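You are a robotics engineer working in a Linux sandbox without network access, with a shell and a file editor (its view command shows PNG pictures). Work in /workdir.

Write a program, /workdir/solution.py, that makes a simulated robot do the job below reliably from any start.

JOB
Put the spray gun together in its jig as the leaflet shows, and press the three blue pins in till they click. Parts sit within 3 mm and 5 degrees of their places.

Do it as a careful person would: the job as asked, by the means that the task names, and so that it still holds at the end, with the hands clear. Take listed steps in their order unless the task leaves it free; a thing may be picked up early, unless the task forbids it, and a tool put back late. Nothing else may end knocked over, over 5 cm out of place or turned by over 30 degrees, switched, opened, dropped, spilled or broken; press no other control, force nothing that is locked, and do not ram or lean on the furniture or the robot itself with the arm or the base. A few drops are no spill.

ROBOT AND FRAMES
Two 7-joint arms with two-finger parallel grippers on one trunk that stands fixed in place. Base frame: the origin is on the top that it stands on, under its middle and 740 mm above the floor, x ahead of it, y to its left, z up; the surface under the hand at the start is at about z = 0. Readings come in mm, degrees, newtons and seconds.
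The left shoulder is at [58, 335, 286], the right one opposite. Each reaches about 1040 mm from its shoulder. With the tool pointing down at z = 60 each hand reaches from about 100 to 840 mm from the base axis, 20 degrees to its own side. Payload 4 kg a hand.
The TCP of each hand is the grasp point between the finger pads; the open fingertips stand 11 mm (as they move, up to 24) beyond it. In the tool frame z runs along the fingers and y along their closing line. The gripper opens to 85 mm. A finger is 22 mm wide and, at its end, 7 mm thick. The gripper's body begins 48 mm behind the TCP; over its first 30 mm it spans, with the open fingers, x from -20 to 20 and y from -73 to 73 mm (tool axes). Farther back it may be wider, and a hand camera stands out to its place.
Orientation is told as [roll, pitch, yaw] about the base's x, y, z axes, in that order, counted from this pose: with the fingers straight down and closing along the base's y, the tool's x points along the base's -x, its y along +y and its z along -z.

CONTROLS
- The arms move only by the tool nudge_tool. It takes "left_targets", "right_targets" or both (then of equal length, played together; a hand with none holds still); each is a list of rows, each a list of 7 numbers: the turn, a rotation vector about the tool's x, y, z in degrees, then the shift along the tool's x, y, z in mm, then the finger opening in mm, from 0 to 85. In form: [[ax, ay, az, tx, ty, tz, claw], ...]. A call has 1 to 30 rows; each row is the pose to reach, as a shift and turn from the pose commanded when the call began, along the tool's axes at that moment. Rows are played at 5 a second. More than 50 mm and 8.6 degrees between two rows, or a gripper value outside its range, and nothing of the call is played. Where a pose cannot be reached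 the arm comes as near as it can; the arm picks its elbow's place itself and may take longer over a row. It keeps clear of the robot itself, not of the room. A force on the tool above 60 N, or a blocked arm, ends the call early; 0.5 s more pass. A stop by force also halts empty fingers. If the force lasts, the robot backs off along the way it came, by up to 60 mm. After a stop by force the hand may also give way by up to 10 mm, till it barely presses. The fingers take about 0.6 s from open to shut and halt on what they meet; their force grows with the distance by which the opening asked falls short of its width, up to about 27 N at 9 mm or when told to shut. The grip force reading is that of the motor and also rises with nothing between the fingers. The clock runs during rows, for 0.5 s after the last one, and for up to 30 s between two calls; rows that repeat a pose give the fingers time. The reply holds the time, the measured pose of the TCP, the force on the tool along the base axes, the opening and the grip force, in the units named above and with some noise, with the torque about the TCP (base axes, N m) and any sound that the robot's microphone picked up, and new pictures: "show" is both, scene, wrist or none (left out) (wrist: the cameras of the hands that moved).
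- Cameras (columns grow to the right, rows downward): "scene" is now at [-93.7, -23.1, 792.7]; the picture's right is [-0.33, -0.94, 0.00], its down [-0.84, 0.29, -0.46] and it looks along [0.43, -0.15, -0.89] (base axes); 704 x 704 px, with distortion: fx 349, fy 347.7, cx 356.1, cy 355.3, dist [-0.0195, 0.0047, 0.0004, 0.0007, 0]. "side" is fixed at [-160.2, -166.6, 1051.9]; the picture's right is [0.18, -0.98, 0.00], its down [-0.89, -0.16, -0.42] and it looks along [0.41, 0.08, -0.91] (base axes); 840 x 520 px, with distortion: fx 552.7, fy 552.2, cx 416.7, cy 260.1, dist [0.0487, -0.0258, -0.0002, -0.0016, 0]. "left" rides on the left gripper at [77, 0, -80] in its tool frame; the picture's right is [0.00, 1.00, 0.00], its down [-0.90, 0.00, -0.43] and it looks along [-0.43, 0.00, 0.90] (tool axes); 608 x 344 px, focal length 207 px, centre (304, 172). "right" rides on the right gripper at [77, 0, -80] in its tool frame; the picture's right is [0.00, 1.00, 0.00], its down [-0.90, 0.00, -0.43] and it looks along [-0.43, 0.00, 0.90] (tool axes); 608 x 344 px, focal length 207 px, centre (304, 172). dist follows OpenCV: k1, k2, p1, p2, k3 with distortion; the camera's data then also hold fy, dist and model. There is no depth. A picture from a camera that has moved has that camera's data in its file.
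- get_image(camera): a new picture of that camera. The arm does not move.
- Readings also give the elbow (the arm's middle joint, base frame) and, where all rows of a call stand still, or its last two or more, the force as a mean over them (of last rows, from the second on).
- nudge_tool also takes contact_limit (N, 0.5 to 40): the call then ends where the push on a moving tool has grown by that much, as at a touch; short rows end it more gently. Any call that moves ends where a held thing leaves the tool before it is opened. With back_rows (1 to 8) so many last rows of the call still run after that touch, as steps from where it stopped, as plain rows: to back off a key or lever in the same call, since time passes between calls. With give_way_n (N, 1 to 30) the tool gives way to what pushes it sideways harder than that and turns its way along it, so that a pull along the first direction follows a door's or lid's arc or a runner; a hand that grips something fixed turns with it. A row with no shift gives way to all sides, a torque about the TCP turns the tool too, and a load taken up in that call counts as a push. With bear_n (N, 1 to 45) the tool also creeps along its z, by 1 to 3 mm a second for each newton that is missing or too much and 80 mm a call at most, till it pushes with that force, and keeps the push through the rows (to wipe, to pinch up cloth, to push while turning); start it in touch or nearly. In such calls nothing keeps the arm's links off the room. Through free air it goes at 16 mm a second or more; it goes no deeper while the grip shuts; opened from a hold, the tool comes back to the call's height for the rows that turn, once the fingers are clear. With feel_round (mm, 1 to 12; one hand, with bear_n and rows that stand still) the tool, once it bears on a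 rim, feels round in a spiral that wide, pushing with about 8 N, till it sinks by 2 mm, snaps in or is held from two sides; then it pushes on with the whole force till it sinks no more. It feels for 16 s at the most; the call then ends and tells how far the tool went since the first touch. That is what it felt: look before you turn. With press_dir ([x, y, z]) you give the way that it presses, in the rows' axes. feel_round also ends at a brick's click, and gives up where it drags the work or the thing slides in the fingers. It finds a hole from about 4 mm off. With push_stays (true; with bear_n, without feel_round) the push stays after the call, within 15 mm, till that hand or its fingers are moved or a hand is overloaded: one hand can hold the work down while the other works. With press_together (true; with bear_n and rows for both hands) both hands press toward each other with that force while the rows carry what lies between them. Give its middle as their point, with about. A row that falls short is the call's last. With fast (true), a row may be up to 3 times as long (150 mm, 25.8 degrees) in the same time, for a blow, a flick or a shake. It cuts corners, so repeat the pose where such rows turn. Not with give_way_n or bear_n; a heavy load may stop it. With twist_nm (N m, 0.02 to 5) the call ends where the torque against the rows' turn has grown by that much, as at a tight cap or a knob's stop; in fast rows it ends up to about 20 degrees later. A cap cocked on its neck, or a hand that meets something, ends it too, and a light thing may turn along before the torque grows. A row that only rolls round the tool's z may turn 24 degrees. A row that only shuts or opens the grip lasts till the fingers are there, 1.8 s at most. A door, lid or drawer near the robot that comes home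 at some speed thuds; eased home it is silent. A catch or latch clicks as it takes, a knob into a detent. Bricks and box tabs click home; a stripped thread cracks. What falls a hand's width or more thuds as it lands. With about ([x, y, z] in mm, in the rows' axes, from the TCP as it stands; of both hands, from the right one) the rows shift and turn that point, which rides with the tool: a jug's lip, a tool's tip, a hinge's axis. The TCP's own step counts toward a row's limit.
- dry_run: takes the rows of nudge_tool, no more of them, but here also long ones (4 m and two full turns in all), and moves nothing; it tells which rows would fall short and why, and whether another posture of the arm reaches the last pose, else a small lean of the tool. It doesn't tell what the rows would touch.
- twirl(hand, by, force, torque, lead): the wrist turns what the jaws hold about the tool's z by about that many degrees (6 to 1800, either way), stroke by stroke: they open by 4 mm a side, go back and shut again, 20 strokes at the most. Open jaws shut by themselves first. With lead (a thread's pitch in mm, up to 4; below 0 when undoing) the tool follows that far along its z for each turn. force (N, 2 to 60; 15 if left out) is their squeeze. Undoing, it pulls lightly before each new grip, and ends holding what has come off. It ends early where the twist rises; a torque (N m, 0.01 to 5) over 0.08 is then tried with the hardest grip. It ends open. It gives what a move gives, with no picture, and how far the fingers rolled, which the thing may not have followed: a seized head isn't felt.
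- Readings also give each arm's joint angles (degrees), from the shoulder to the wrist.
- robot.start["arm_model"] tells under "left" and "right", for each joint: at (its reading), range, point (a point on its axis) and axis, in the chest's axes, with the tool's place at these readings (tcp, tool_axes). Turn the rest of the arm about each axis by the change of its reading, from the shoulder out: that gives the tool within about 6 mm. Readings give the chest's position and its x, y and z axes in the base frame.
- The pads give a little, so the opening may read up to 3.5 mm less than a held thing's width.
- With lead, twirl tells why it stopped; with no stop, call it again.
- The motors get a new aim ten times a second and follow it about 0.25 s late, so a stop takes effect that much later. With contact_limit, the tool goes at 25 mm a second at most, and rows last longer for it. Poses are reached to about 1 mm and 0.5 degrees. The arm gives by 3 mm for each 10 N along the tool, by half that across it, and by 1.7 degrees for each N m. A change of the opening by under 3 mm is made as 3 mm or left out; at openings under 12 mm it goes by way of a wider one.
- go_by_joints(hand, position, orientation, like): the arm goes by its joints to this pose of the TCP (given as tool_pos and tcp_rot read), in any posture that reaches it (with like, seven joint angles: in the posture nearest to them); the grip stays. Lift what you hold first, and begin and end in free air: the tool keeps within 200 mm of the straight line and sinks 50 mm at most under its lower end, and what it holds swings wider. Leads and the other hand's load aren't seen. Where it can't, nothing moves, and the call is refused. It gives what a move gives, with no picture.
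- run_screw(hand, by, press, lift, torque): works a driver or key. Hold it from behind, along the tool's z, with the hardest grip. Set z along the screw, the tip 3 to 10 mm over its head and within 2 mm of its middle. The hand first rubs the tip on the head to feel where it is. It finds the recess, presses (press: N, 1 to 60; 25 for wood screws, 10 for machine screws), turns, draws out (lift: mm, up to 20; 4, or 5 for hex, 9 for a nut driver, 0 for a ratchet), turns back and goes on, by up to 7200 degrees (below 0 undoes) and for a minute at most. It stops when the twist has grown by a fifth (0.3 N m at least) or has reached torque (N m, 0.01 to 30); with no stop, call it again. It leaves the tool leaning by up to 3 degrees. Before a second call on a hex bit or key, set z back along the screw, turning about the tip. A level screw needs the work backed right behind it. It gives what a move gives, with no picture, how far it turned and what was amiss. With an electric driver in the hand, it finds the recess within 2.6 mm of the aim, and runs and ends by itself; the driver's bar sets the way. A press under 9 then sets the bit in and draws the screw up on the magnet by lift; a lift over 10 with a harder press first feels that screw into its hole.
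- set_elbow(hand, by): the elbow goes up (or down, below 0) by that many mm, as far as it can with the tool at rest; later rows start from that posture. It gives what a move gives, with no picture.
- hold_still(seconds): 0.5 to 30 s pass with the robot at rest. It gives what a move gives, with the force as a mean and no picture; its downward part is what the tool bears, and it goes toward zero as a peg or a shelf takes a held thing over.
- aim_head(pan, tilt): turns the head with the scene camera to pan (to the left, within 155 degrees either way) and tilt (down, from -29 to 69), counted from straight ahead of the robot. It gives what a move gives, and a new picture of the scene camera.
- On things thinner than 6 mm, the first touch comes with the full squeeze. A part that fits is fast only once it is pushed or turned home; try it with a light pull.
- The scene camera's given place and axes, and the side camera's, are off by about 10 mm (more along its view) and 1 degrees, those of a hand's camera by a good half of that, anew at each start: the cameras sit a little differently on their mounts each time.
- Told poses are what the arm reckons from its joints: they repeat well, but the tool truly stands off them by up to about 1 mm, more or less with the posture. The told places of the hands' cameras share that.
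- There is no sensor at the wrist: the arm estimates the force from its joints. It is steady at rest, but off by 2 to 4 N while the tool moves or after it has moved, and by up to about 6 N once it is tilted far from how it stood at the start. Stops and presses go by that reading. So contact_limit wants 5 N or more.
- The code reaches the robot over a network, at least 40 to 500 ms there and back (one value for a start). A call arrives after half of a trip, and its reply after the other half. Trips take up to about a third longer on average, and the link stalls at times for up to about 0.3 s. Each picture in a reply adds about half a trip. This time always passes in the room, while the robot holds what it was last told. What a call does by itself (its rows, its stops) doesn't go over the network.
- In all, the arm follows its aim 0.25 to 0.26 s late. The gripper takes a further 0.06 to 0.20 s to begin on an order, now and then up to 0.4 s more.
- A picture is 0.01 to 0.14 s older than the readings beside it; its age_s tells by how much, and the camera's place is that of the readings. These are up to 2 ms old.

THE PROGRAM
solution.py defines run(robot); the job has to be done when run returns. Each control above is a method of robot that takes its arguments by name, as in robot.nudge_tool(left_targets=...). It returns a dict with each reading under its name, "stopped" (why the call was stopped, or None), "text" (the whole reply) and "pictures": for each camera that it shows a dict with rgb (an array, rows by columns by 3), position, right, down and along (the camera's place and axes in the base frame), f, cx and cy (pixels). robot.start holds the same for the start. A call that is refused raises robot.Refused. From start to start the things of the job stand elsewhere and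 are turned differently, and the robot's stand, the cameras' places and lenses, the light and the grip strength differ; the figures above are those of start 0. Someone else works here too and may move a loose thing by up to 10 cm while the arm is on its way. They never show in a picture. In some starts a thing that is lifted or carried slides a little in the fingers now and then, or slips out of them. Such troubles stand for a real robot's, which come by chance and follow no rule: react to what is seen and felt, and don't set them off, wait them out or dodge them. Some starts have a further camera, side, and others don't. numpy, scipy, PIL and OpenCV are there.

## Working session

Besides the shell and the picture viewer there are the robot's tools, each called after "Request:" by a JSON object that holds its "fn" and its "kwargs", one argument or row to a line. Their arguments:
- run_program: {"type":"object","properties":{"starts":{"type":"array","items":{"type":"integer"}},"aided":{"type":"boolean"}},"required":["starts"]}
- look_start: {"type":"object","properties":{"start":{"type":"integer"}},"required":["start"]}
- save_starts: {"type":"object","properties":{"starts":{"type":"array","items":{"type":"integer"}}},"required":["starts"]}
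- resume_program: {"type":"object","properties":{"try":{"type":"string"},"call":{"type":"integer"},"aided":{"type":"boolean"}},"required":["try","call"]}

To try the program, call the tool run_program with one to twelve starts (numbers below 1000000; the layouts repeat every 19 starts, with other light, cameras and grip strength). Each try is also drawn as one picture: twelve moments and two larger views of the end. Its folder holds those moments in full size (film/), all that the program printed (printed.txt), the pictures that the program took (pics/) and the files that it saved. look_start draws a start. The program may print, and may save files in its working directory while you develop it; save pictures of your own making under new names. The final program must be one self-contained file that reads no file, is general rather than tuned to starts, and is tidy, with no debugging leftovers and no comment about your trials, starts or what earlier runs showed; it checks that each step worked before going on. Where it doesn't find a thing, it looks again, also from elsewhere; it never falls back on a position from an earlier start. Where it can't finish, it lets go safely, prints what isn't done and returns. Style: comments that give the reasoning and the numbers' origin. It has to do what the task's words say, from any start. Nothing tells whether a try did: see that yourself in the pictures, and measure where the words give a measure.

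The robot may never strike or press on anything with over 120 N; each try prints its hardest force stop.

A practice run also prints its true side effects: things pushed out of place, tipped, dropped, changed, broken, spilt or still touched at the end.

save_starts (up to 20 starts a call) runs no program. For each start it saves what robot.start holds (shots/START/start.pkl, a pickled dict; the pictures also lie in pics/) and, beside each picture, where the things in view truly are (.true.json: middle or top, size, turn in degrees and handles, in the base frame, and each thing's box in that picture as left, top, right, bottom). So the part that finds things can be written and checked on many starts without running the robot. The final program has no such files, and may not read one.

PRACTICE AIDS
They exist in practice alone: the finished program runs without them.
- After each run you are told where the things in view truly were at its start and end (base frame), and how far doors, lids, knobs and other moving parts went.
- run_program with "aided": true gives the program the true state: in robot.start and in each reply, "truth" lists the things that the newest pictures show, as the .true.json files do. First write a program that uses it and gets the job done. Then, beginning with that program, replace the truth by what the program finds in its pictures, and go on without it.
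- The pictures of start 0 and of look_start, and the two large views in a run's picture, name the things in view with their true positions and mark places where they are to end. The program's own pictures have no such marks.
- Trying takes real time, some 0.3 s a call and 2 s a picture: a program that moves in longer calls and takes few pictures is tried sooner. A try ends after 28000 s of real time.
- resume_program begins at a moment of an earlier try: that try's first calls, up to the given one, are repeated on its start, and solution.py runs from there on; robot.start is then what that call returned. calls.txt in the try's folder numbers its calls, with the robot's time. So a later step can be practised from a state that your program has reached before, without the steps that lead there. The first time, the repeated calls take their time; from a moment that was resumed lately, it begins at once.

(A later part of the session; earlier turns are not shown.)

```bash
cd /workdir; cat src/f_arm.py src/g_grips.py src/h_station.py
```

```text
# ----------------------------------------------------------------------------
# Moving an arm.
# ----------------------------------------------------------------------------


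class Mishap(Exception):
    """A step didn't go as meant; it can be tried again."""


def tool_pose(place, yaw, lean=0.0):
    """The tool pointing down, its camera toward yaw; lean tips the fingers toward that side."""
    return flat(*place[:2], yaw + 180, place[2]) @ frame(turn=(0, lean, 0)) @ DOWN


def heading_and_lean(pose):
    """The tool's turn, split into a turn about the upright and a tilt before it."""
    x, y, z, w = Rotation.from_matrix((pose @ DOWN)[:3, :3]).as_quat()
    heading = np.degrees(2 * np.arctan2(z, w))
    return heading, turn_of(flat(0, 0, -heading) @ pose @ DOWN)


class Arm:
    """One arm with its hand and camera."""

    def __init__(self, station, side):
        self.station, self.side = station, side
        self.chain = Chain(station.reply, side)
        self.aim, self.opening = self.pose, 85.0  # as last commanded
        self.mount = None  # the camera's true place in its told one, once it is measured
        self.load = None  # (shape, pose in the tool frame) of what the hand holds

    def reading(self, name):
        return np.array(self.station.reply[f"{self.side}_{name}"], float)

    @property
    def pose(self):
        turn = Rotation.from_euler("xyz", self.reading("tcp_rot"), degrees=True)
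        return frame(self.reading("tool_pos"), turn.as_rotvec(degrees=True)) @ DOWN

    @property
    def joints(self):
        return self.reading("joint angles")

    @property
    def gap(self):
        return float(self.reading("finger_gap"))

    def skin(self):
        """Points round the hand and its load, in the tool frame."""
        points = hand_points(5 * round(self.gap / 5))
        if self.load:
            shape, held = self.load
            points = np.vstack([points, carry(held, shape.corners[::3])])
        return points

    def strain(self, joints, room):
        """A cost for each posture: near a joint's end, a singular point or an obstacle."""
        if not len(joints):
            return np.zeros(0)
        slack = np.minimum(joints - self.chain.low, self.chain.high - joints)
        slack[:, 3] = np.minimum(slack[:, 3] + 3, joints[:, 3] - 18)  # a straight elbow is weak
        balls = self.chain.forward(joints)[1]
        headroom = room.headroom(balls[:, 3:])  # the first three balls are the shoulder's own
        sunk = (self.chain.shoulder[2] + self.chain.links[0] - balls[:, 8, 2]) / 200
        cost = ((np.maximum(22 - slack, 0) / 9) ** 2).sum(1) + sunk ** 2
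        cost += (np.maximum(18 - np.abs(joints[:, [1, 5]]), 0) / 12).sum(1) ** 2
        cost += np.maximum(25 - headroom, 0) / 12
        return np.where((slack.min(1) > 5) & (headroom > 0), cost, np.inf)

    def cost(self, pose, room, points, above=0):
        """How bad the best way is to stand in this pose; points are the hand's skin.

        What is lower than the level above doesn't count as an obstacle.
        """
        rub = room.rub(np.maximum(carry(pose, points), (-np.inf, -np.inf, above)))
        if rub > 20:
            return np.inf
        return 2 * rub + self.strain(self.chain.postures(pose), room).min(initial=np.inf)

    def paths(self, goal):
        """Rows of poses from here to the goal: low before high, straight or round the shoulder."""
        start = self.pose
        (heading, lean), (last_heading, last_lean) = map(heading_and_lean, (start, goal))
        short = (last_heading - heading + 180) % 360 - 180
        a, b = (complex(*(pose[:2, 3] - self.chain.shoulder[:2])) for pose in (start, goal))
        for rise, bent, turn in itertools.product((0, 50, 130, 240), (0, 1),
                                                  (short, short - np.copysign(360, short))):
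            count = max(abs(b - a) / 45, abs(turn) / 18, np.linalg.norm(last_lean - lean) / 15, 2)
            poses = [shifted(start, rise * UP * t) for t in np.arange(0, rise, 50) / max(rise, 1)]
            for t in np.linspace(0, 1, int(count) + 2):
                spot = a * (b / a) ** t if bent else a + (b - a) * t
                height = start[2, 3] + t * (goal[2, 3] - start[2, 3]) + rise
                poses.append(flat(*self.chain.shoulder[:2] + [spot.real, spot.imag],
                                  heading + t * turn, height)
                             @ frame(turn=lean + t * (last_lean - lean)) @ DOWN)
            yield np.array(poses + [shifted(goal, z * UP) for z in np.arange(0, rise, 50)[::-1]])

    def thread(self, poses, room):
        """The cheapest unbroken row of postures through the poses (Viterbi), and its cost."""
        layers, choices, total = [self.joints[None]], [], np.zeros(1)
        for k, pose in enumerate(poses[1:], 2):
            postures = self.chain.postures(pose)
            if not len(postures):
                return None, np.inf
            jump = np.abs(postures[:, None] - layers[-1]).max(2)
            step = total + (jump / 40) ** 2 + np.where(jump > 60, 60, 0)
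            weight = 2.0 if k == len(poses) else 0.15  # the hand works at the end
            total = step.min(1) + weight * self.strain(postures, room)
            layers.append(postures)
            choices.append(step.argmin(1))
        picks = [total.argmin()]
        for choice in choices[::-1]:
            picks.insert(0, choice[picks[0]])
        return [layer[k] for layer, k in zip(layers, picks)], total.min()

    def swing(self, first, last, start, room):
        """The worst rub on the straight way between two postures; start is the true first pose."""
        shares = np.linspace(0, 1, 4 + int(np.abs(last - first).max() / 6))[:, None]
        poses, balls = self.chain.forward(first + shares * (last - first))
        poses[:, :3, 3] += (1 - shares) * (start[:3, 3] - poses[0, :3, 3])
        places = poses[:, :3, 3]
        ends = places[[0, -1], 2]
        # go_by_joints would make a detour of its own for a wide or a deep swing, and a
        # load is kept low so that it can't fall far.
        stray = np.linalg.norm(places - places[0] - shares * (places[-1] - places[0]), axis=1)
        if (stray.max() > 130 or places[:, 2].min() < ends.min() - 25
                or (self.load and places[:, 2].max() > ends.max() + 25)
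                or room.headroom(balls[1:, 3:]).min() < -15):
            return np.inf
        return max(room.rub(carry(pose, self.skin())) for pose in poses[1:])

    def travel(self, goal):
        """Go through free air to the goal, in as few joint moves as keep clear of the room."""
        room, skin, routes = self.station.room(self, LOOSE), self.skin(), []
        for order, poses in enumerate(self.paths(goal)):
            rubs = np.array([room.rub(carry(pose, skin)) for pose in poses])
            extra = rubs.max() - max(rubs[0], rubs[-1])
            postures, cost = self.thread(poses, room) if extra < 3 else (None, np.inf)
            if cost < np.inf:
                routes.append((cost + 40 * extra + 0.7 * order, poses, postures, rubs))
                if cost < 25 and extra < 0.05:
                    break
        if not routes:
            raise Mishap("the arm finds no free way")
        _, poses, postures, rubs = min(routes, key=lambda route: route[0])
        here = 0
        while here < len(poses) - 1:
            here = next((k for k in range(len(poses) - 1, here + 1, -1)
                         if self.swing(self.joints, postures[k], self.pose, room)
                         < rubs[here:k + 1].max() + 0.05), here + 1)
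            turn = Rotation.from_matrix((poses[here] @ DOWN)[:3, :3])
            self.station.call("go_by_joints", hand=self.side, position=poses[here][:3, 3].tolist(),
                              orientation=turn.as_euler("xyz", degrees=True).tolist(),
                              like=postures[here].tolist())
            self.arrive(poses[here])
            self.check(poses[here], 8)

    def check(self, goal, within):
        stopped = self.station.reply["stopped"]
        if stopped or apart(self.pose, goal)[0] > within:
            raise Mishap(f"a move ended early: {stopped or 'out of reach'}")

    def nudge(self, *legs, **options):
        """Go along straight legs, each (goal, opening, mm a row); tells what stopped the move."""
        rows, last = [], self.aim
        for goal, opening, stride in legs:
            step = inverse(last) @ goal
            distance, angle = apart(last, goal)
            for share in np.linspace(0, 1, int(max(distance / stride, angle / 6)) + 2)[1:]:
                row = inverse(self.aim) @ last @ frame(share * step[:3, 3], share * turn_of(step))
                rows.append([*turn_of(row).tolist(), *row[:3, 3].tolist(), float(np.clip(opening, 0, 85))])
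            last, self.opening = goal, opening
        reply = self.station.call("nudge_tool", **{self.side + "_targets": rows + rows[-1:]}, **options)
        self.arrive(last)
        return reply["stopped"]

    def arrive(self, goal):
        """Rows count from the commanded pose: the goal, unless the arm ended elsewhere."""
        missed = self.station.reply["stopped"] or apart(self.pose, goal)[0] > 3
        self.aim = self.pose if missed else goal

    def glide(self, goal, opening=None, stride=25):
        """A short straight move that should meet nothing."""
        self.nudge((goal, self.opening if opening is None else opening, stride))
        self.check(goal, 4)

    def set_fingers(self, opening):
        self.nudge((self.aim, opening, 1))


# ----------------------------------------------------------------------------
# How each part is held, and where it goes.
# ----------------------------------------------------------------------------

Grip = collections.namedtuple("Grip", "pose width opening cost")
# edges: the shapes that are fitted.  lying: the height of the origin over what it lies on.
# grips leave the fingers room in the shell; with ferry grips the part can only be moved.
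# places are in the jig's frame; the part first meets something engage mm above its place,
# and is let go drop mm above it.
Part = collections.namedtuple("Part", "name shape edges lying grips ferry places engage drop")


def pinches(x, y, headings, low, width, leans=(0,), cost=0.0, room=7):
    """Grips with the fingertips' middle at (x, y) and their lowest corner at z = low.

    The camera is toward the heading; the fingers come down with room mm to spare each side.
    """
    back = frame((0, 0, -tip_beyond(width)))
    return [Grip(tool_pose((x, y, low + 11 * abs(np.sin(np.radians(lean)))), heading, lean) @ back,
                 width, width + 2 * room, cost + abs(lean) / 8)
            for heading in headings for lean in leans]


def pin_pinch(lean):
    """A pin held by its head from behind, so that a quarter turn about the pads stands it up.

    Only the pads' lower corners take the head, to leave as much shaft free as can be.
    """
    across = 11 * np.cos(np.radians(lean))
    corner = 7.0 - 4.5 / np.tan(np.radians(lean))
    return pinches(corner + across, 0, [0], -4.5, 11.5, [lean])[0]._replace(cost=abs(60 - lean) / 4)


WIDE = (0, 15, -15, 30, -30)
CATCH_PART = Part(
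    "safety catch", CATCH, [CATCH], 0,
    pinches(-3.55, 20.2, [-80], 10.5, 9, (0, 10, -10), room=5),
    pinches(-3.7, 21, [-80, 100], 5, 9, WIDE, room=5),
    [flat(*CATCH_POST, 0, FLOOR)], TOP - FLOOR, 0)
TRIGGER_PART = Part(
    "trigger", TRIGGER, [TRIGGER], 0,
    pinches(-3.2, -30, [84], 4, 12, (0, 15, -15), room=6)
    + pinches(-3.5, -50, [92.3], 4, 12, (0, 15, -15), 2, room=6),
    [grip for x, y, heading in ((-2.7, -25, 84), (-3.5, -52, 92.3), (-2.6, -70, 92.3), (-0.3, -96, 97.4))
     for grip in pinches(x, y, [heading, heading + 180], 4, 12, WIDE, abs(y + 52) / 20, room=5)],
    [flat(*TRIGGER_POST, 0, FLOOR)], TOP - FLOOR, 0)
SPRING_PART = Part(
    "spring", SPRING, [SPRING], 5.5,
    pinches(0, 0, [0, 180], -2.3, 11, room=4), [],
    [flat(-19.8, 55, yaw, RIM) for yaw in (0, 180)], 15, 0.8)
VALVE_PART = Part(
    "valve", VALVE, [BRASS, PIPES], 9.5,
    pinches(5.1, -44.5, [99.8], -3, 12, room=4),
    pinches(5.1, -44.5, [99.8, -80.2], -7, 12, WIDE),
    [flat(38, 67.2, 0, RIM)], 12, 3.3)
COVER_PART = Part(
    "cover", COVER, [COVER, LABEL], 0,
    pinches(53.6, 7.5, [101.8], 2.5, 44.2, (0, 12, -12), room=6),
    pinches(53.6, 7.5, [101.8, -78.2], 2, 44.2, WIDE) + pinches(-5, 59.3, [0, 180], 2, 62, WIDE, 1),
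    [flat(0, 0, 0, RIM)], TOP - RIM, 0)
PIN_PARTS = [Part(
    f"pin {number}", PIN, [PIN], 5.75,
    [pin_pinch(lean) for lean in (60, 52)],
    pinches(4.5, 0, [0, 180], -4, 11.5, (0,))
    + [grip for heading in (0, 180) for lean in (15, -15, 30, -30) for grip in
       pinches(4.5 + np.sign(lean) * np.cos(np.radians(heading)) * 7, 0, [heading], -4.5, 11.5, [lean])],
    [flat(*hole, yaw, TOP + 26.8 - 10) @ frame(turn=(0, 90, 0)) for yaw in range(0, 360, 20)], 10, 0)
    for number, hole in enumerate(PIN_HOLES, 1)]
PARTS = [CATCH_PART, TRIGGER_PART, SPRING_PART, VALVE_PART, COVER_PART] + PIN_PARTS


# ----------------------------------------------------------------------------
# The workplace: looking, and what is known of it.
# ----------------------------------------------------------------------------

JIG = Shape([box((-107, 107), (-103, 103), (0, TOP))])
HEAD_AIMS = [(0, 60), (-40, 55), (40, 55), (0, 35)]  # pan, tilt


class Station:
    """The robot, the last reply from it, and what its cameras have shown."""

    def __init__(self, robot):
        self.robot, self.reply = robot, robot.start
        self.gains = {name: colour_gains(robot.start["pictures"][name])
                      for name in ("scene", "left", "right")}
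        self.arms = [Arm(self, "right"), Arm(self, "left")]
        self.bench = Bench()
        self.scene_mount = np.eye(4)
        self.jig = None  # the pose of the gun's frame
        self.case = SHELL  # what lies in the jig
        self.fitted = []  # (shape, pose in the jig's frame) of the parts that are in place
        self.slabs = {}  # shape: (pose, height) of the wide low things that are known
        self.overviews = []  # pictures of much of the bench, the newest first
        self.heights = None
        self.parked = set()

    def call(self, control, **arguments):
        try:
            self.reply = {**self.reply, **getattr(self.robot, control)(**arguments)}
        except self.robot.Refused as why:
            raise Mishap(f"{control} was refused: {why}") from None
        return self.reply

    def room(self, arm=None, floor=0):
        """The obstacles; for an arm that is about to move, with the other arm among them."""
        if self.heights is None:
            slabs = [(shape, *rest) for shape, rest in self.slabs.items()]
            self.heights = self.bench.heights(self.jig, slabs + [(JIG, self.jig, TOP)])
        balls = [STAND + [0, 0, 0, 6]] + [
            other.chain.column if arm in (None, other) else other.chain.body(other.joints)
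            for other in self.arms]
        return Room(self.heights, np.vstack(balls), floor)

    def jig_distance(self, spot):
        """How far outside the jig's plate the spot is."""
        return (np.abs(carry(inverse(self.jig), spot)[:2]) - PLATE.corners.max(0)[:2]).max()

    def take_in(self, view, **how):
        self.bench.take_in(view, **how)
        self.heights = None

    def view(self, arm=None):
        """A new picture from the arm's camera or else the head's, with the robot masked."""
        name = arm.side if arm else "scene"
        picture = self.call("get_image", camera=name)["pictures"][name]
        # A hand camera's place is reckoned from the tool's, since it is the tool that is aimed.
        pose = (told_pose(picture) @ self.scene_mount if not arm
                else arm.pose @ LENS @ (np.eye(4) if arm.mount is None else arm.mount))
        view = View(picture, pose, self.gains[name])
        balls = np.vstack([STAND] + [other.chain.body(other.joints)[:None if other is not arm else 20]
                                     for other in self.arms])
        view.hidden = view.mask(balls_shape(balls + [0, 0, 0, 5]), np.eye(4))
        if arm:
            view.hidden |= cv2.dilate(view.mask(fingers(arm.gap), arm.pose), np.ones((5, 5)))
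        return view

    def overview(self, pan, tilt):
        self.call("aim_head", pan=pan, tilt=tilt)
        view = self.view()
        self.take_in(view)
        self.overviews.insert(0, view)
        return view

    def survey(self):
        """Find the jig with the head's camera, and map the bench."""
        for least, (pan, tilt) in itertools.product((0.48, 0.41), HEAD_AIMS):
            view = self.overview(pan, tilt)
            for score, self.jig in search(view, SHELL, np.eye(4), "white")[:1]:
                if score > least:
                    self.see_shell(view, (10, 10, 4, 0.1))
                    return
        raise Mishap("the jig isn't to be seen")

    def see_shell(self, view, sigma=(1.5, 1.5, 0.5, 0.7), hidden=0):
        """Correct the jig's pose by the outline of what is in it; tells how well that fitted.

        The height is fitted too: so the arm's own error in this posture drops out.
        """
        jig, hidden = shifted(self.jig, -self.jig[2, 3] * UP), view.hidden | hidden
        for shape, pose in self.fitted:
            hidden |= cv2.dilate(view.mask(shape, jig @ pose), np.ones((9, 9)))
        reaches = (14, 10, 7, 4, 2.5, 2) if sigma[0] > 3 else (5, 3, 2, 2)
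        x, (count,), (share,) = fit([(view, self.case, lambda x: jig @ flat(*x), hidden)],
                                    sigma, reaches)
        if count > 60 and share > 0.55:
            self.jig = jig @ flat(*x)
        return share * (count > 60)

    def park(self, arm):
        """Put the hand high up on its own side, as far out as the room allows."""
        room, outward = self.room(arm), np.sign(arm.chain.shoulder[1])
        options = []
        for bearing, turn in itertools.product(range(-20, 80, 10), (180, 90, -90)):
            spot = carry(flat(*arm.chain.shoulder[:2], outward * bearing), (330, 0, 340))
            pose = tool_pose(spot, outward * bearing + turn)
            options.append((arm.cost(pose, room, arm.skin()) - bearing / 25
                            + apart(pose, arm.pose)[1] / 200, pose))
        arm.travel(min(options, key=lambda option: option[0])[1])
        self.parked.add(arm)

    def use(self, arm):
        """Clear the other arm away, and see that this one's camera is measured."""
        for other in self.arms:
            if other is not arm and other not in self.parked:
                self.park(other)
        self.parked.discard(arm)
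        if arm.mount is None:
            self.calibrate(arm)

    def lookout(self, arm, spot, distance, room, unlike=()):
        """The (cost, pose) from which the arm best looks at the spot, unlike some earlier poses."""
        options = []
        for yaw, lean, far in itertools.product(range(0, 360, 30), range(-20, 60, 15), (1, 1.35)):
            pose = tool_pose((0, 0, 0), yaw, lean)
            lens = pose @ LENS
            sight = spot - np.outer(np.linspace(70, far * distance, 12), lens[:3, 2])
            pose = shifted(pose, sight[-1] - lens[:3, 3])
            alike = sum(max(100 - apart(pose, other)[1], 0) / 12 for other in unlike)
            cost = (abs(lean - 25) / 12 + 5 * (far - 1) + apart(pose, arm.pose)[1] / 120 + alike
                    + 2 * room.rub(sight))
            options.append((cost, pose))
        best = (np.inf, None)
        for cost, pose in sorted(options, key=lambda option: option[0]):
            if cost > best[0]:
                break
            cost += arm.cost(pose, room, hand_points(85))
            if cost < best[0]:
                best = (cost, pose)
        return best

    def look(self, arm, spot, distance, unlike=()):
        """A picture of the spot from about this distance, with the fingers out of the way."""
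        _, pose = self.lookout(arm, spot, distance, self.room(arm, LOOSE), unlike)
        if pose is None:
            raise Mishap("the hand can't get to look there")
        arm.travel(pose)
        if arm.opening < 85:
            arm.set_fingers(85)
        return self.view(arm)

    def calibrate(self, arm):
        """Measure how the hand's camera sits on its mount, from four looks at the jig.

        Only one mount makes the jig stand still while the hand turns and tilts over it.
        """
        told, poses, views = self.jig, [], []
        first = all(other.mount is None for other in self.arms)
        for distance in (260, 200, 190, 220):
            views.append(self.look(arm, self.jig[:3, 3], distance, poses))
            poses.append(arm.pose)
            if first and len(views) == 1:
                for score, pose in search(views[0], SHELL, np.eye(4), "white",
                                          lambda spot: self.jig_distance(spot) < 0)[:1]:
                    self.jig = pose if score > 0.4 else told
                self.see_shell(views[0], (5, 5, 4, 0.1))
        jig = shifted(self.jig, -self.jig[2, 3] * UP)

        def place(k, shape):
            # The unknowns: the mount, the jig, the shell's play on the plate, and the
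            # arm's own error in each posture.
            def moved(x):
                error = x[12 + 6 * k:18 + 6 * k]
                true = views[k].pose @ frame(x[:3], x[3:6]) @ frame(error[:3], error[3:])
                return (views[k].pose @ inverse(true) @ jig @ flat(*x[6:9])
                        @ flat(*(shape is PLATE) * x[9:12]))
            return moved

        x, counts, shares = fit([(view, shape, place(k, shape), view.hidden)
                                 for k, view in enumerate(views) for shape in (self.case, PLATE)],
                                [6] * 3 + [0.7] * 3 + [8, 8, 1.5] + [1, 1, 0.5]
                                + ([0.4] * 3 + [0.08] * 3) * 4, (16, 12, 9, 6, 4, 2.5, 2, 2))
        if np.average(shares, weights=counts) < 0.5:
            raise Mishap("the camera can't be measured against the jig")
        arm.mount, self.jig = frame(x[:3], x[3:6]), jig @ flat(*x[6:9])
        if first:
            # The head's camera is off by as much as it misplaced the jig.
            seen_from = self.overviews[0].pose
            self.scene_mount = inverse(seen_from) @ shifted(seen_from, (self.jig - told)[:3, 3])
            self.bench = Bench()
            for view in self.overviews:
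                view.pose = view.pose @ self.scene_mount
                self.take_in(view)
        for view in views:
            view.pose = view.pose @ arm.mount
            self.take_in(view, radius=1.3 * view.eye[2])
        self.overviews += views
```

```bash
cd /workdir; cat src/i_find.py src/j_job.py
```

```text
# ----------------------------------------------------------------------------
# Finding a part.
# ----------------------------------------------------------------------------


def about(point, shift, turn):
    """The motion that turns about the point and then shifts."""
    return frame(np.add(point, shift), turn) @ frame(np.negative(point))


def fit_part(part, view, place, sigma, hidden, reaches=(7, 5, 3, 2, 2)):
    """The part's fitted pose, and the share of its outline that lies on edges."""
    targets = []
    for shape in part.edges:
        covered = hidden
        if shape is PIPES:  # the pipes' ends are inside the brass
            covered = hidden | cv2.dilate(view.mask(BRASS, place(np.zeros(len(sigma)))), np.ones((9, 9)))
        targets.append((view, shape, place, covered))
    x, counts, shares = fit(targets, sigma, reaches)
    return place(x), np.dot(counts, shares) / max(sum(counts), 20)


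def fit_coil(view, pose):
    """A spring has no clean edge: match the middle and the long axis of its blob instead."""
    def moments(mask):
        points = view.on_plane(np.argwhere(mask)[:, ::-1], pose[2, 3])
        (xx, xy), (_, yy) = np.cov(points[:, :2].T)
        return points.mean(0), np.degrees(np.arctan2(2 * xy, xx - yy)) / 2

    for _ in range(3):
        own = view.mask(SPRING, pose)
        blob = view.colours["coil"] * cv2.dilate(own, np.ones((11, 11)))
        if min(own.sum(), blob.sum()) < 20:
            return pose, 0.0
        (middle, heading), (true_middle, true_heading) = moments(own), moments(blob)
        pose = about(middle, true_middle - middle, ((true_heading - heading + 90) % 180 - 90) * UP) @ pose
    own = view.mask(SPRING, pose)
    return pose, (own * blob).sum() / np.maximum(own, blob).sum()


def fit_lying(part, view, pose, hidden=0):
    """The same for a part that lies level at about this pose."""
    if part.shape is SPRING:
        return fit_coil(view, pose)
    middle = carry(pose, part.shape.middle)
    return fit_part(part, view, lambda x: about(middle, x[:3], x[3] * UP) @ pose,
                    (4, 4, 0.2, 6), view.hidden | hidden)


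class Finder:
    """Searches the pictures for parts, and takes more pictures where it has to."""

    def __init__(self, station):
        self.station = station

    def ground(self, spot):
        """The height of what a thing at this spot would lie on."""
        def within(corners, pose):
            local = carry(inverse(pose), spot)[:2]
            return cv2.pointPolygonTest(np.float32(corners[:, :2]), local.tolist(), False) >= 0

        station = self.station
        if within(OUTLINE, station.jig) and not within(WINDOW, station.jig):
            return TOP if station.case is GUN else 14.5 if within(POCKET, station.jig) else FLOOR
        for shape, (pose, height) in [(PLATE, (station.jig, 6)), *station.slabs.items()]:
            if within(cv2.convexHull(np.float32(shape.corners[:, :2]))[:, 0], pose):
                return height
        return 0

    def sightings(self, part, views):
        """Rough poses of the part on the bench, the likeliest first."""
        shape = BLOCK if part is SPRING_PART else part.shape
        finds = [find for view in views for find in
                 search(view, shape, flat(0, 0, 0, part.lying * (shape is not BLOCK)))]
        for score, pose in sorted(finds, key=lambda find: -find[0])[:4]:
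            if score > 0.33 and self.station.jig_distance(carry(pose, shape.middle)) > 0:
                if shape is BLOCK:
                    self.station.slabs[BLOCK] = pose, 20
                    pose = pose @ flat(0, 0, 0, 25.5)
                yield pose

    def spot(self, part, view, near, radius):
        """The part's pose in a close picture, or None if it isn't within radius of near."""
        station, size = self.station, np.ptp(part.shape.corners, axis=0).max()

        def close(spot):
            return np.linalg.norm((spot - near)[:2]) < radius + size / 2

        if part is SPRING_PART:
            for score, pose in search(view, BLOCK, np.eye(4), None, close)[:1]:
                if score > 0.5:
                    station.slabs[BLOCK] = pose, 20
        finds = []
        # A long part can only lie flat on the bench.
        for level in (0, 6, FLOOR, 14.5, 20, TOP) if size < 100 else (0,):
            def wanted(spot):
                return close(spot) and (size > 100 or self.ground(spot) == level)

            rest = flat(0, 0, 0, level + part.lying)
            for score, pose in search(view, part.shape, rest, None, wanted)[:3]:
                middle = carry(pose, part.shape.middle)
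                if score > 0.35 and self.ground(middle) == level:
                    pose, share = fit_lying(part, view, pose)
                    if share > 0.5:
                        finds.append((score + share - np.linalg.norm(middle - near) / 200, pose))
        if not finds:
            return None
        pose = max(finds, key=lambda find: find[0])[1]
        station.take_in(view, radius=1.2 * view.eye[2], without=view.mask(part.shape, pose))
        return pose

    def guesses(self, part, last):
        """Poses near which the part may be, in the order in which they are worth a look."""
        station = self.station
        if last is not None:
            yield last
        yield from self.sightings(part, station.overviews)
        for arm in station.arms:
            if arm not in station.parked:
                station.park(arm)
        for pan, tilt in HEAD_AIMS[:3]:
            yield from self.sightings(part, [station.overview(pan, tilt)])
        yield station.jig @ frame(-part.shape.middle)
        # At last the hands look over all of the bench, from the jig outward.
        spots = box(np.arange(50, 900, 190), np.arange(-700, 701, 200), (0,))
        for spot in sorted(spots, key=station.jig_distance):
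            if distance_to(station.bench.bare)[cells(spot)] < 120:
                yield frame(spot - part.shape.middle)


# ----------------------------------------------------------------------------
# The job.
# ----------------------------------------------------------------------------

TOUCH = 8  # N; the force reading itself strays by up to 4 N on the move
CARRY = TOP + 14  # the height of a load's underside on its way


def hover(tool):
    """The pose from which the hand looks before it grips: 45 mm up, and back if it leans."""
    return shifted(tool, 27 * UP - 18 * tool[:3, 2])


class Job:
    def __init__(self, station):
        self.station, self.finder = station, Finder(station)
        self.arm = min(station.arms, key=lambda arm: np.linalg.norm(
            arm.chain.shoulder - station.jig[:3, 3]))
        self.last = None  # where the part of this step was last known to be

    def take_over(self, arm):
        self.arm = arm
        self.station.use(arm)

    def change_cost(self, arm):
        return 0 if arm is self.arm else 3 + 2 * (arm.mount is None)

    def grip_cost(self, arm, pose, grip, room, above=0):
        """How bad it is to grip, or to let go of, a part at this pose."""
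        tool = pose @ grip.pose
        cost = arm.cost(tool, room, hand_points(round(grip.opening)), above)
        if cost < np.inf:
            cost += arm.cost(hover(tool), room, hand_points(85), above) / 2
        return cost

    def ways_in(self, part):
        """(cost, arm, grip, place) for each arm and grip with which the part can be put in."""
        room, jig, ways = self.station.room(), self.station.jig, []
        for arm, grip in itertools.product(self.station.arms, part.grips):
            costs = [self.grip_cost(arm, jig @ place, grip, room, TOP + 9) for place in part.places]
            if min(costs) < np.inf:
                ways.append((min(costs) + grip.cost, arm, grip, part.places[np.argmin(costs)]))
        if not ways:
            raise Mishap(f"no arm reaches the place of the {part.name}")
        return ways

    def options(self, part, pose, above):
        """(cost, arm, grip, place) of each way to pick the part up, the best first.

        A way with no place only moves the part to where it is easier to take.
        """
        room = self.station.room()
        ways = self.ways_in(part) + [(14 + grip.cost, arm, grip, None) for arm in self.station.arms
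                                     for grip in part.ferry]
        return sorted(((cost + self.change_cost(arm) + self.grip_cost(arm, pose, grip, room, above),
                        arm, grip, place) for cost, arm, grip, place in ways), key=lambda way: way[0])

    def find(self, part):
        """The part's pose, from a close look."""
        station, tried = self.station, []
        for guess in self.finder.guesses(part, self.last):
            spot = carry(guess, part.shape.middle)
            if any(np.linalg.norm((spot - other)[:2]) < 50 for other in tried):
                continue
            tried.append(spot)
            cost, arm, _, _ = self.options(part, guess, 120)[0]
            distance = 150 + np.ptp(part.shape.corners, axis=0).max() / 2
            if cost == np.inf:
                cost, arm = min(((station.lookout(arm, spot, distance, station.room())[0]
                                  + self.change_cost(arm), arm) for arm in station.arms),
                                key=lambda option: option[0])
            if cost < np.inf:
                self.take_over(arm)
                view = station.look(arm, spot, distance)
                self.last = self.finder.spot(part, view, spot, 140)
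                if self.last is not None:
                    return self.last
                station.take_in(view, radius=1.2 * view.eye[2])
        raise Mishap(f"the {part.name} isn't to be seen")

    def stage(self, part, pose, carrier, grip):
        """A free place on the bench where the carrier can put the part for an easy pick."""
        station, room, ways = self.station, self.station.room(), self.ways_in(part)
        free = distance_to(~station.bench.bare | (room.close > 0))
        spots = GRID[::20, ::20][free[::20, ::20] > 25]
        goal = (carry(pose, part.shape.middle) + station.jig[:3, 3]) / 2
        appeal = np.minimum(free[cells(spots)], 90) / 8 - np.linalg.norm(spots - goal, axis=1) / 40
        best, count = (np.inf, None), 0
        for spot, yaw in itertools.product(spots[np.argsort(-appeal)], range(0, 360, 30)):
            target = flat(*spot[:2], yaw, part.lying) @ frame(-part.shape.middle * [1, 1, 0])
            if free[cells(carry(target, part.shape.corners))].min() < 20:
                continue
            count += 1
            if count > 500 or (count > 100 and best[0] < 6):
                break
            cost = self.grip_cost(carrier, target, grip, room) + apart(pose, target)[1] / 200
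            if cost < best[0]:
                cost += min(way + 3 * (arm is not carrier) + self.grip_cost(arm, target, other, room)
                            for way, arm, other, _ in ways)
                if cost < best[0]:
                    best = cost, target
        return best[1]

    def pick(self, part, pose, grip):
        """Look again from just above, grip the part and lift it."""
        arm, station = self.arm, self.station
        arm.travel(hover(pose @ grip.pose))
        if arm.opening < 85:
            arm.set_fingers(85)
        view = station.view(arm)
        middle = carry(pose, part.shape.middle)
        seen, share = fit_lying(part, view, pose)
        if share < 0.5 or apart(seen, pose)[0] > 4:
            self.last = self.finder.spot(part, view, middle, 140)
            if self.last is None:
                self.last = pose
            raise Mishap(f"the {part.name} has been moved")
        self.last, tool = seen, seen @ grip.pose
        stopped = arm.nudge((hover(tool), 85, 10), (hover(tool), grip.opening, 1),
                            (shifted(tool, 22 * UP), grip.opening, 5), (tool, grip.opening, 3),
                            contact_limit=TOUCH)
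        if stopped and apart(arm.pose, tool)[0] > 2:
            raise Mishap(f"the fingers met something on their way to the {part.name}")
        arm.set_fingers(0)
        # The closing fingers centre the part, and turn it till it lies along the pads.
        miss = inverse(arm.pose) @ tool
        held = frame(miss[:3, 3] * [1, 0, 1], turn_of(miss) * [0, 1, 0]) @ inverse(grip.pose)
        if not -4 < arm.gap - grip.width < 2:
            raise Mishap(f"the fingers didn't close on the {part.name}")
        arm.load = part.shape, held
        self.lift(part)

    def lift(self, part):
        arm = self.arm
        rise = CARRY - carry(arm.pose, arm.skin())[:, 2].min()
        arm.nudge((shifted(arm.aim, 6 * UP), 0, 3), (shifted(arm.aim, max(rise, 7) * UP), 0, 12))
        self.check_hold(part)

    def check_hold(self, part):
        if self.arm.gap < 3:
            self.arm.load = None
            self.last = self.arm.pose @ frame(-part.shape.middle)
            self.last = flat(*self.last[:2, 3])
            raise Mishap(f"the {part.name} slipped out of the fingers")

    def see_load(self, part, view):
        """Measure how the part sits in the fingers: it can slide and turn only along the pads."""
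        arm = self.arm
        tool, held, pinch = arm.pose, arm.load[1], (tip_beyond(arm.gap) - 4) * UP
        pose, share = fit_part(part, view, lambda x: tool @ about(pinch, x[:3], x[3:]) @ held,
                               (1.0, 0.5, 0.7, 1, 3, 1.5), view.hidden)
        if share > 0.5:
            arm.load = part.shape, inverse(tool) @ pose
        return share

    def put(self, part, place, grip, engage, drop):
        """Carry the load to the place, given in the jig's frame, and let it go there."""
        arm, station = self.arm, self.station

        def tool(rise):
            return shifted(station.jig @ place @ inverse(arm.load[1]), rise * UP)

        height = max(CARRY - carry(tool(0), arm.skin())[:, 2].min(), engage + 8)
        arm.travel(tool(height))
        self.check_hold(part)
        view = station.view(arm)
        if part is not SPRING_PART:
            self.see_load(part, view)
        station.see_shell(view, hidden=cv2.dilate(view.mask(part.shape, arm.pose @ arm.load[1]),
                                                  np.ones((11, 11))))
        goal = tool(drop - 0.3)
        stopped = arm.nudge((tool(engage + 3), 0, 5), (tool(max(engage - 6, drop + 2)), 0, 1.5),
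                            (tool(drop + 1.5), 0, 3), (goal, 0, 1), contact_limit=TOUCH)
        self.check_hold(part)
        if stopped and arm.pose[2, 3] - goal[2, 3] > 3:
            self.lift(part)
            raise Mishap(f"the {part.name} didn't go down to its place")
        arm.set_fingers(grip.width + 6)
        arm.load, self.last = None, station.jig @ place
        clear = shifted(arm.aim, 26 * UP)
        arm.nudge((clear, arm.opening, 8), (hover(arm.aim), arm.opening, 12), (hover(arm.aim), 85, 1))
        return station.view(arm)

    def fit_in(self, part):
        """One try at taking the part and putting it into its place."""
        station = self.station
        pose = self.find(part)
        for _ in range(3):
            cost, arm, grip, place = self.options(part, pose, 0)[0]
            if cost == np.inf:
                raise Mishap(f"no hand can take the {part.name} as it lies")
            target = None if place is not None else self.stage(part, pose, arm, grip)
            self.take_over(arm)
            self.pick(part, pose, grip)
            if place is not None:
                break
            view = self.put(part, inverse(station.jig) @ target, grip, 3, 0.5)
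            pose = self.finder.spot(part, view, carry(target, part.shape.middle), 60)
            if pose is None:
                raise Mishap(f"the {part.name} isn't where it was put down")
        view = self.put(part, place, grip, part.engage, part.drop)
        if part is COVER_PART:
            station.case = GUN
        station.see_shell(view, hidden=cv2.dilate(view.mask(part.shape, station.jig @ place),
                                                  np.ones((9, 9))) * (part is not COVER_PART))
        seen, share = fit_lying(part, view, station.jig @ place)
        print(part.name, "sits", PP(inverse(station.jig @ place) @ seen), share)
        if part is not COVER_PART:
            station.fitted.append((part.shape, place))
        self.last = None
```

```bash
cd /workdir; cat dev/env.py dev/hooks.py dev/x2.py dev/t_map.py dev/show.py dev/build.py; ls runs
```

```text
import sys,glob,json,time; sys.path.insert(0,'dev')
from vw import *
for _f in sorted(glob.glob('src/*.py')): exec(compile(open(_f).read(),_f,'exec'))
np.set_printoptions(suppress=True,linewidth=220,precision=2)
_b=load('tmp/bundle.pkl'); M0=frame(_b['mean'][:3],_b['mean'][3:])
D3='runs/003_start0/';D5='runs/005_start0/'
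def draw(view,items,s=4,pad=12,g=.6,whole=False):
    pts=[view.project(carry(p,outline(view,sh,p,1.5)[0])) for sh,p in items]; A=np.vstack(pts)
    if not len(A): return np.zeros((10,10,3),np.uint8)
    lo=np.maximum(A.min(0)-pad,0).astype(int); hi=np.minimum(A.max(0)+pad,view.size).astype(int)
    if whole: lo,hi=np.array([0,0]),view.size
    im=gam(cv2.resize(np.uint8(np.clip(view.rgb[lo[1]:hi[1],lo[0]:hi[0],::-1],0,255)),None,fx=s,fy=s,interpolation=cv2.INTER_CUBIC),g)
    for P,c in zip(pts,[(255,0,255),(0,255,255),(255,255,0),(0,255,0),(0,0,255)]*3):
        for u in (P-lo+.5)*s-.5: cv2.circle(im,(int(round(u[0])),int(round(u[1]))),1 if s>3.5 else 0,c,-1)
    return im
def true_pose(t):
    n=t['name']; c=t['centre']; P=flat(c[0],c[1],t['yaw'])
    off={'safety catch':(7.4,-12.7,0,0),'trigger':(1.2,52,0,0),'gun valve':(60.4,84.7,0,9.5),'push pin':(-13.4,0,0,6),'trigger spring':(0,0,0,25.5)}.get(n,(0,0,0,0))
    return P@flat(*off)
NAMES={'safety catch':CATCH,'trigger':TRIGGER,'gun valve':VALVE,'push pin':PIN,'gun cover':COVER,'gun shell':SHELL,'parts block':BLOCK}
def getview(run,n):
    d=load(f'{run}/v{n:03d}.pkl'); v=View(d['picture'],d['pose'],d['gains']); v.number=n; v.hidden=d['hidden']; v.d=d; return v
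def rundir(k):
    k=str(k).split('_'); return sorted(glob.glob(f'runs/{int(k[0]):03d}_start'+(k[1] if len(k)>1 else '*')))[0]
import gzip,pickle
def gett(run,n): return pickle.load(gzip.open(f'{run}/t{n:03d}.pkl.gz'))
def mapim(h,s=1):
    im=cv2.applyColorMap(np.uint8(np.clip(np.sqrt(np.float32(h)/300)*255,0,255)),cv2.COLORMAP_TURBO); im[h==0]=(40,40,40)
    im=np.ascontiguousarray(im[::-1,::-1])
    for x in range(0,1000,200):
        for y in range(-800,801,200):
            r,c=cells(np.array([x,y,0.])); cv2.drawMarker(im,(int(859-c),int(659-r)),(255,255,255),cv2.MARKER_CROSS,5 if x or y else 15)
    return im[100:620]


# ---- development hooks ----
import pickle, time as _time
np.set_printoptions(suppress=True, linewidth=220, precision=2)
_N = [0]; _S = []
def P(pose): return f"({pose[0,3]:.1f},{pose[1,3]:.1f},{pose[2,3]:.1f}|{heading_and_lean(pose)[0]:.1f},{heading_and_lean(pose)[1][:2].round(1)})"
def PP(pose): return f"({pose[0,3]:.2f},{pose[1,3]:.2f},{pose[2,3]:.2f}|{turn_of(pose).round(1)})"
_call = Station.call
def _logged(self, control, **a):
    if not _S: _S.append(self)
    try: r = _call(self, control, **a)
    except Mishap as e: print('   REFUSED', control, a, e); raise
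    _N[0] += 1
    side = a.get('hand') or next((k[:-8] for k in a if k.endswith('_targets')), None)
    if side:
        arm = next(x for x in self.arms if x.side == side)
        extra = f" like-dev {np.abs(arm.joints - a['like']).max():.0f} q{arm.joints.round().astype(int).tolist()}" if 'like' in a else f" F{arm.reading('force').round(1).tolist()}"
        snd = [l for l in r['text'].split('\n') if 'sound' in l.lower() or 'heard' in l.lower()]
        print(f"  #{_N[0]} {r['time_s']:.0f}s {side[0]} {control[:5]} {P(arm.pose)} gap {arm.gap:.1f}/{arm.reading('grasp_force'):.0f}{extra}", r['stopped'] or '', *snd)
    return r
Station.call = _logged
_view = Station.view
def _viewed(self, arm=None):
    v = _view(self, arm); v.number = _N[0]
    name = arm.side if arm else 'scene'
    pickle.dump(dict(picture=self.reply['pictures'][name], pose=v.pose, gains=self.gains[name], hidden=v.hidden, tool=arm.pose if arm else None, gap=arm.gap if arm else None, load=arm.load[1] if arm and arm.load else None, jig=self.jig, mount=arm.mount if arm else None), open(f'v{_N[0]:03d}.pkl', 'wb'))
    return v
Station.view = _viewed
_fit = fit; _K = [0]
def fit(targets, sigma, *a, **k):
    x, n, s = _fit(targets, sigma, *a, **k)
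    names = [next((k for k, v in globals().items() if v is t[1]), '?') for t in targets]
    print(f"  fit v{getattr(targets[0][0], 'number', 0)}", names[:3], x, n, np.round(s, 2))
    _K[0] += 1
    pickle.dump([(getattr(t[0], 'number', 0), nm, t[2](x)) for t, nm in zip(targets, names)], open(f'f{_K[0]:03d}.pkl', 'wb'))
    return x, n, s
_options = Job.options
def _opts(self, part, pose, above):
    t = _time.process_time(); r = _options(self, part, pose, above)
    print('  options', PP(pose), above, [f"{a.side[0]}{'F' if p is None else 'D'}{[id(x) for x in part.grips + part.ferry].index(id(g))}:{c:.1f}" for c, a, g, p in r[:6]], f'{_time.process_time()-t:.1f}s')
    return r
Job.options = _opts
_coil = fit_coil
def fit_coil(view, pose):
    p, s = _coil(view, pose); print(f"  coil v{view.number}", PP(p), round(float(s), 2)); _K[0] += 1
    pickle.dump([(view.number, 'SPRING', p)], open(f'f{_K[0]:03d}.pkl', 'wb'))
    return p, s
_travel = Arm.travel
def _trav(self, goal):
    pickle.dump(dict(side=self.side, goal=goal, reply={k: v for k, v in self.station.reply.items() if k not in ('pictures', 'text', 'truth')}, heights=np.float16(self.station.room() and self.station.heights), load=self.load and self.load[1], shape=self.load and next(k for k, v in globals().items() if v is self.load[0])), _gz.open(f't{_N[0]:03d}.pkl.gz', 'wb', 1))
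    return _travel(self, goal)
import gzip as _gz
Arm.travel = _trav

def truth(st, names):
    for t in st.reply.get('truth') or []:
        if t['name'] in names: print('   TRUTH', t['name'], t.get('centre'), t.get('yaw'), {k:v for k,v in t.items() if k not in ('name','centre','yaw','box','size')})
def run(robot):
    import traceback
    st = Station(robot); t=_time.time()
    st.survey(); print('jig', PP(st.jig))
    job = Job(st); job.take_over(job.arm); print('mount', PP(job.arm.mount), 'jig', PP(st.jig))
    for part in PARTS[:6]:
        print('=====', part.name, round(_time.time()-t))
        for k in range(2):
            try:
                job.fit_in(part); break
            except Mishap as e:
                print('MISHAP', e); print(st.reply['text'][-600:])
                if job.arm.load: return
                job.arm.nudge((job.arm.aim, max(job.arm.gap+8,job.arm.opening), 1), (shifted(job.arm.aim, 45*UP), max(job.arm.gap+8,job.arm.opening), 10))
        else: return
        truth(st, ['gun shell','safety catch','trigger','trigger spring','gun valve','gun cover'])
    hole = carry(st.jig, (*PIN_HOLES[0], TOP)); arm = job.arm
    for yaw in (0, 90):
        _, pose = st.lookout(arm, hole, 140, st.room(arm, LOOSE), [arm.pose]); arm.travel(pose); st.view(arm)
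    truth(st, ['push pin'])
    g = min((tool_pose(hole + (0, 0, 24 + 25), yaw) for yaw in range(0, 360, 30)), key=lambda g: arm.cost(g, st.room(), hand_points(0)) + apart(g, arm.pose)[1]/100)
    arm.travel(g); arm.set_fingers(0)
    for lim in (8, 20, 35):
        arm.nudge((shifted(g, -33*UP), 0, 1.5), contact_limit=lim); print(st.reply['text'][-250:])
    arm.glide(g); arm.set_fingers(85); st.view(arm); truth(st, ['push pin'])
    print('real', _time.time()-t)
exec(open('dev/env.py').read())
ims=[]
for r,ns in (('8_0',(2,)),('8_0',(2,5,7,9,11,13)),('8_1',(2,5,7,9,11)),('7',(2,5,7,9,11,13,18,21,23,25,39,57,61,63,65))):
    b=Bench(); R=rundir(r)
    for n in ns:
        v=getview(R,n); t=time.time()
        if v.d['tool'] is None:
            if n==2 and len(ns)>1: v.pose=shifted(v.pose,(-1,-20,0))
            b.take_in(v)
        else: b.take_in(v,radius=1.3*v.eye[2])
        t1=time.time()-t
    jig=flat(365,-197.5,-90); t=time.time(); h=b.heights(jig,[(JIG,jig,TOP)]); print(t1,time.time()-t); ims.append(mapim(h))
mont(ims,2,'tmp/a.png')
# show.py RUN  vN[:scale] ... : pictures with the last fit of each shape drawn in; "c" suffix crops
exec(open('dev/env.py').read())
run=rundir(sys.argv[1]); fits=[load(f) for f in sorted(glob.glob(run+'/f[0-9]*.pkl'))]; ims=[]
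for a in sys.argv[2:]:
    c=a.endswith('c'); a=a.rstrip('c'); n,s=(a.split(':')+['1.5'])[:2]; n=int(n); v=getview(run,n); items={}
    for F in fits:
        for k,name,pose in F:
            if k==n and name in globals() and not(c and name in('SHELL','PLATE')): items[name]=(globals()[name],pose)
    if items: im=draw(v,list(items.values()),float(s),pad=25,whole=not c)
    else: im=gam(cv2.resize(np.uint8(np.clip(v.rgb[...,::-1],0,255)),None,fx=float(s),fy=float(s),interpolation=cv2.INTER_CUBIC),.6)
    if not c:
        cs,_=cv2.findContours(cv2.resize(v.hidden,im.shape[1::-1],interpolation=cv2.INTER_NEAREST),cv2.RETR_LIST,cv2.CHAIN_APPROX_SIMPLE); cv2.drawContours(im,cs,-1,(0,140,255),1)
    if v.d['tool'] is not None: im=np.ascontiguousarray(im[::-1,::-1])
    cv2.putText(im,str(n),(4,16),0,.6,(0,0,255),2); ims.append(im)
mont(ims,max(1,min(len(ims),1900//max(i.shape[1] for i in ims))),'tmp/a.png')
import glob,sys
parts=[open(f).read() for f in sorted(glob.glob('/workdir/src/*.py'))]
parts+=[open(f).read() for f in sys.argv[1:]]
open('/workdir/solution.py','w').write(''.join(parts)); compile(''.join(parts),'solution.py','exec')
002_start0
003_start0
004_start0
005_start0
006_start0
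007_start0
008_start0
008_start1
```

```bash
cd /workdir; python3 dev/t_map.py; cat dev/vw.py
```

```text
0.3623683452606201 0.10487890243530273
0.05842423439025879 0.07816958427429199
0.08645772933959961 0.12027740478515625
0.3068504333496094 0.0957949161529541
import pickle,cv2,numpy as np,sys,glob
def load(f): return pickle.load(open(f,'rb'))
def gam(im,g=0.55): return (255*(im/255.)**g).astype(np.uint8)
def mont(ims,cols,out):
    h=max(i.shape[0] for i in ims); w=max(i.shape[1] for i in ims)
    ims=[cv2.copyMakeBorder(i,0,h-i.shape[0],0,w-i.shape[1],cv2.BORDER_CONSTANT) for i in ims]
    while len(ims)%cols: ims.append(ims[0]*0)
    cv2.imwrite(out,np.vstack([np.hstack(ims[k:k+cols]) for k in range(0,len(ims),cols)]))
def crop(p,box=None,s=2,g=0.55,flip=True):
    im=p['rgb'][:,:,::-1]
    if box: im=im[box[1]:box[3],box[0]:box[2]]
    if flip: im=im[::-1,::-1]
    return gam(cv2.resize(np.ascontiguousarray(im),None,fx=s,fy=s,interpolation=cv2.INTER_CUBIC),g)
```

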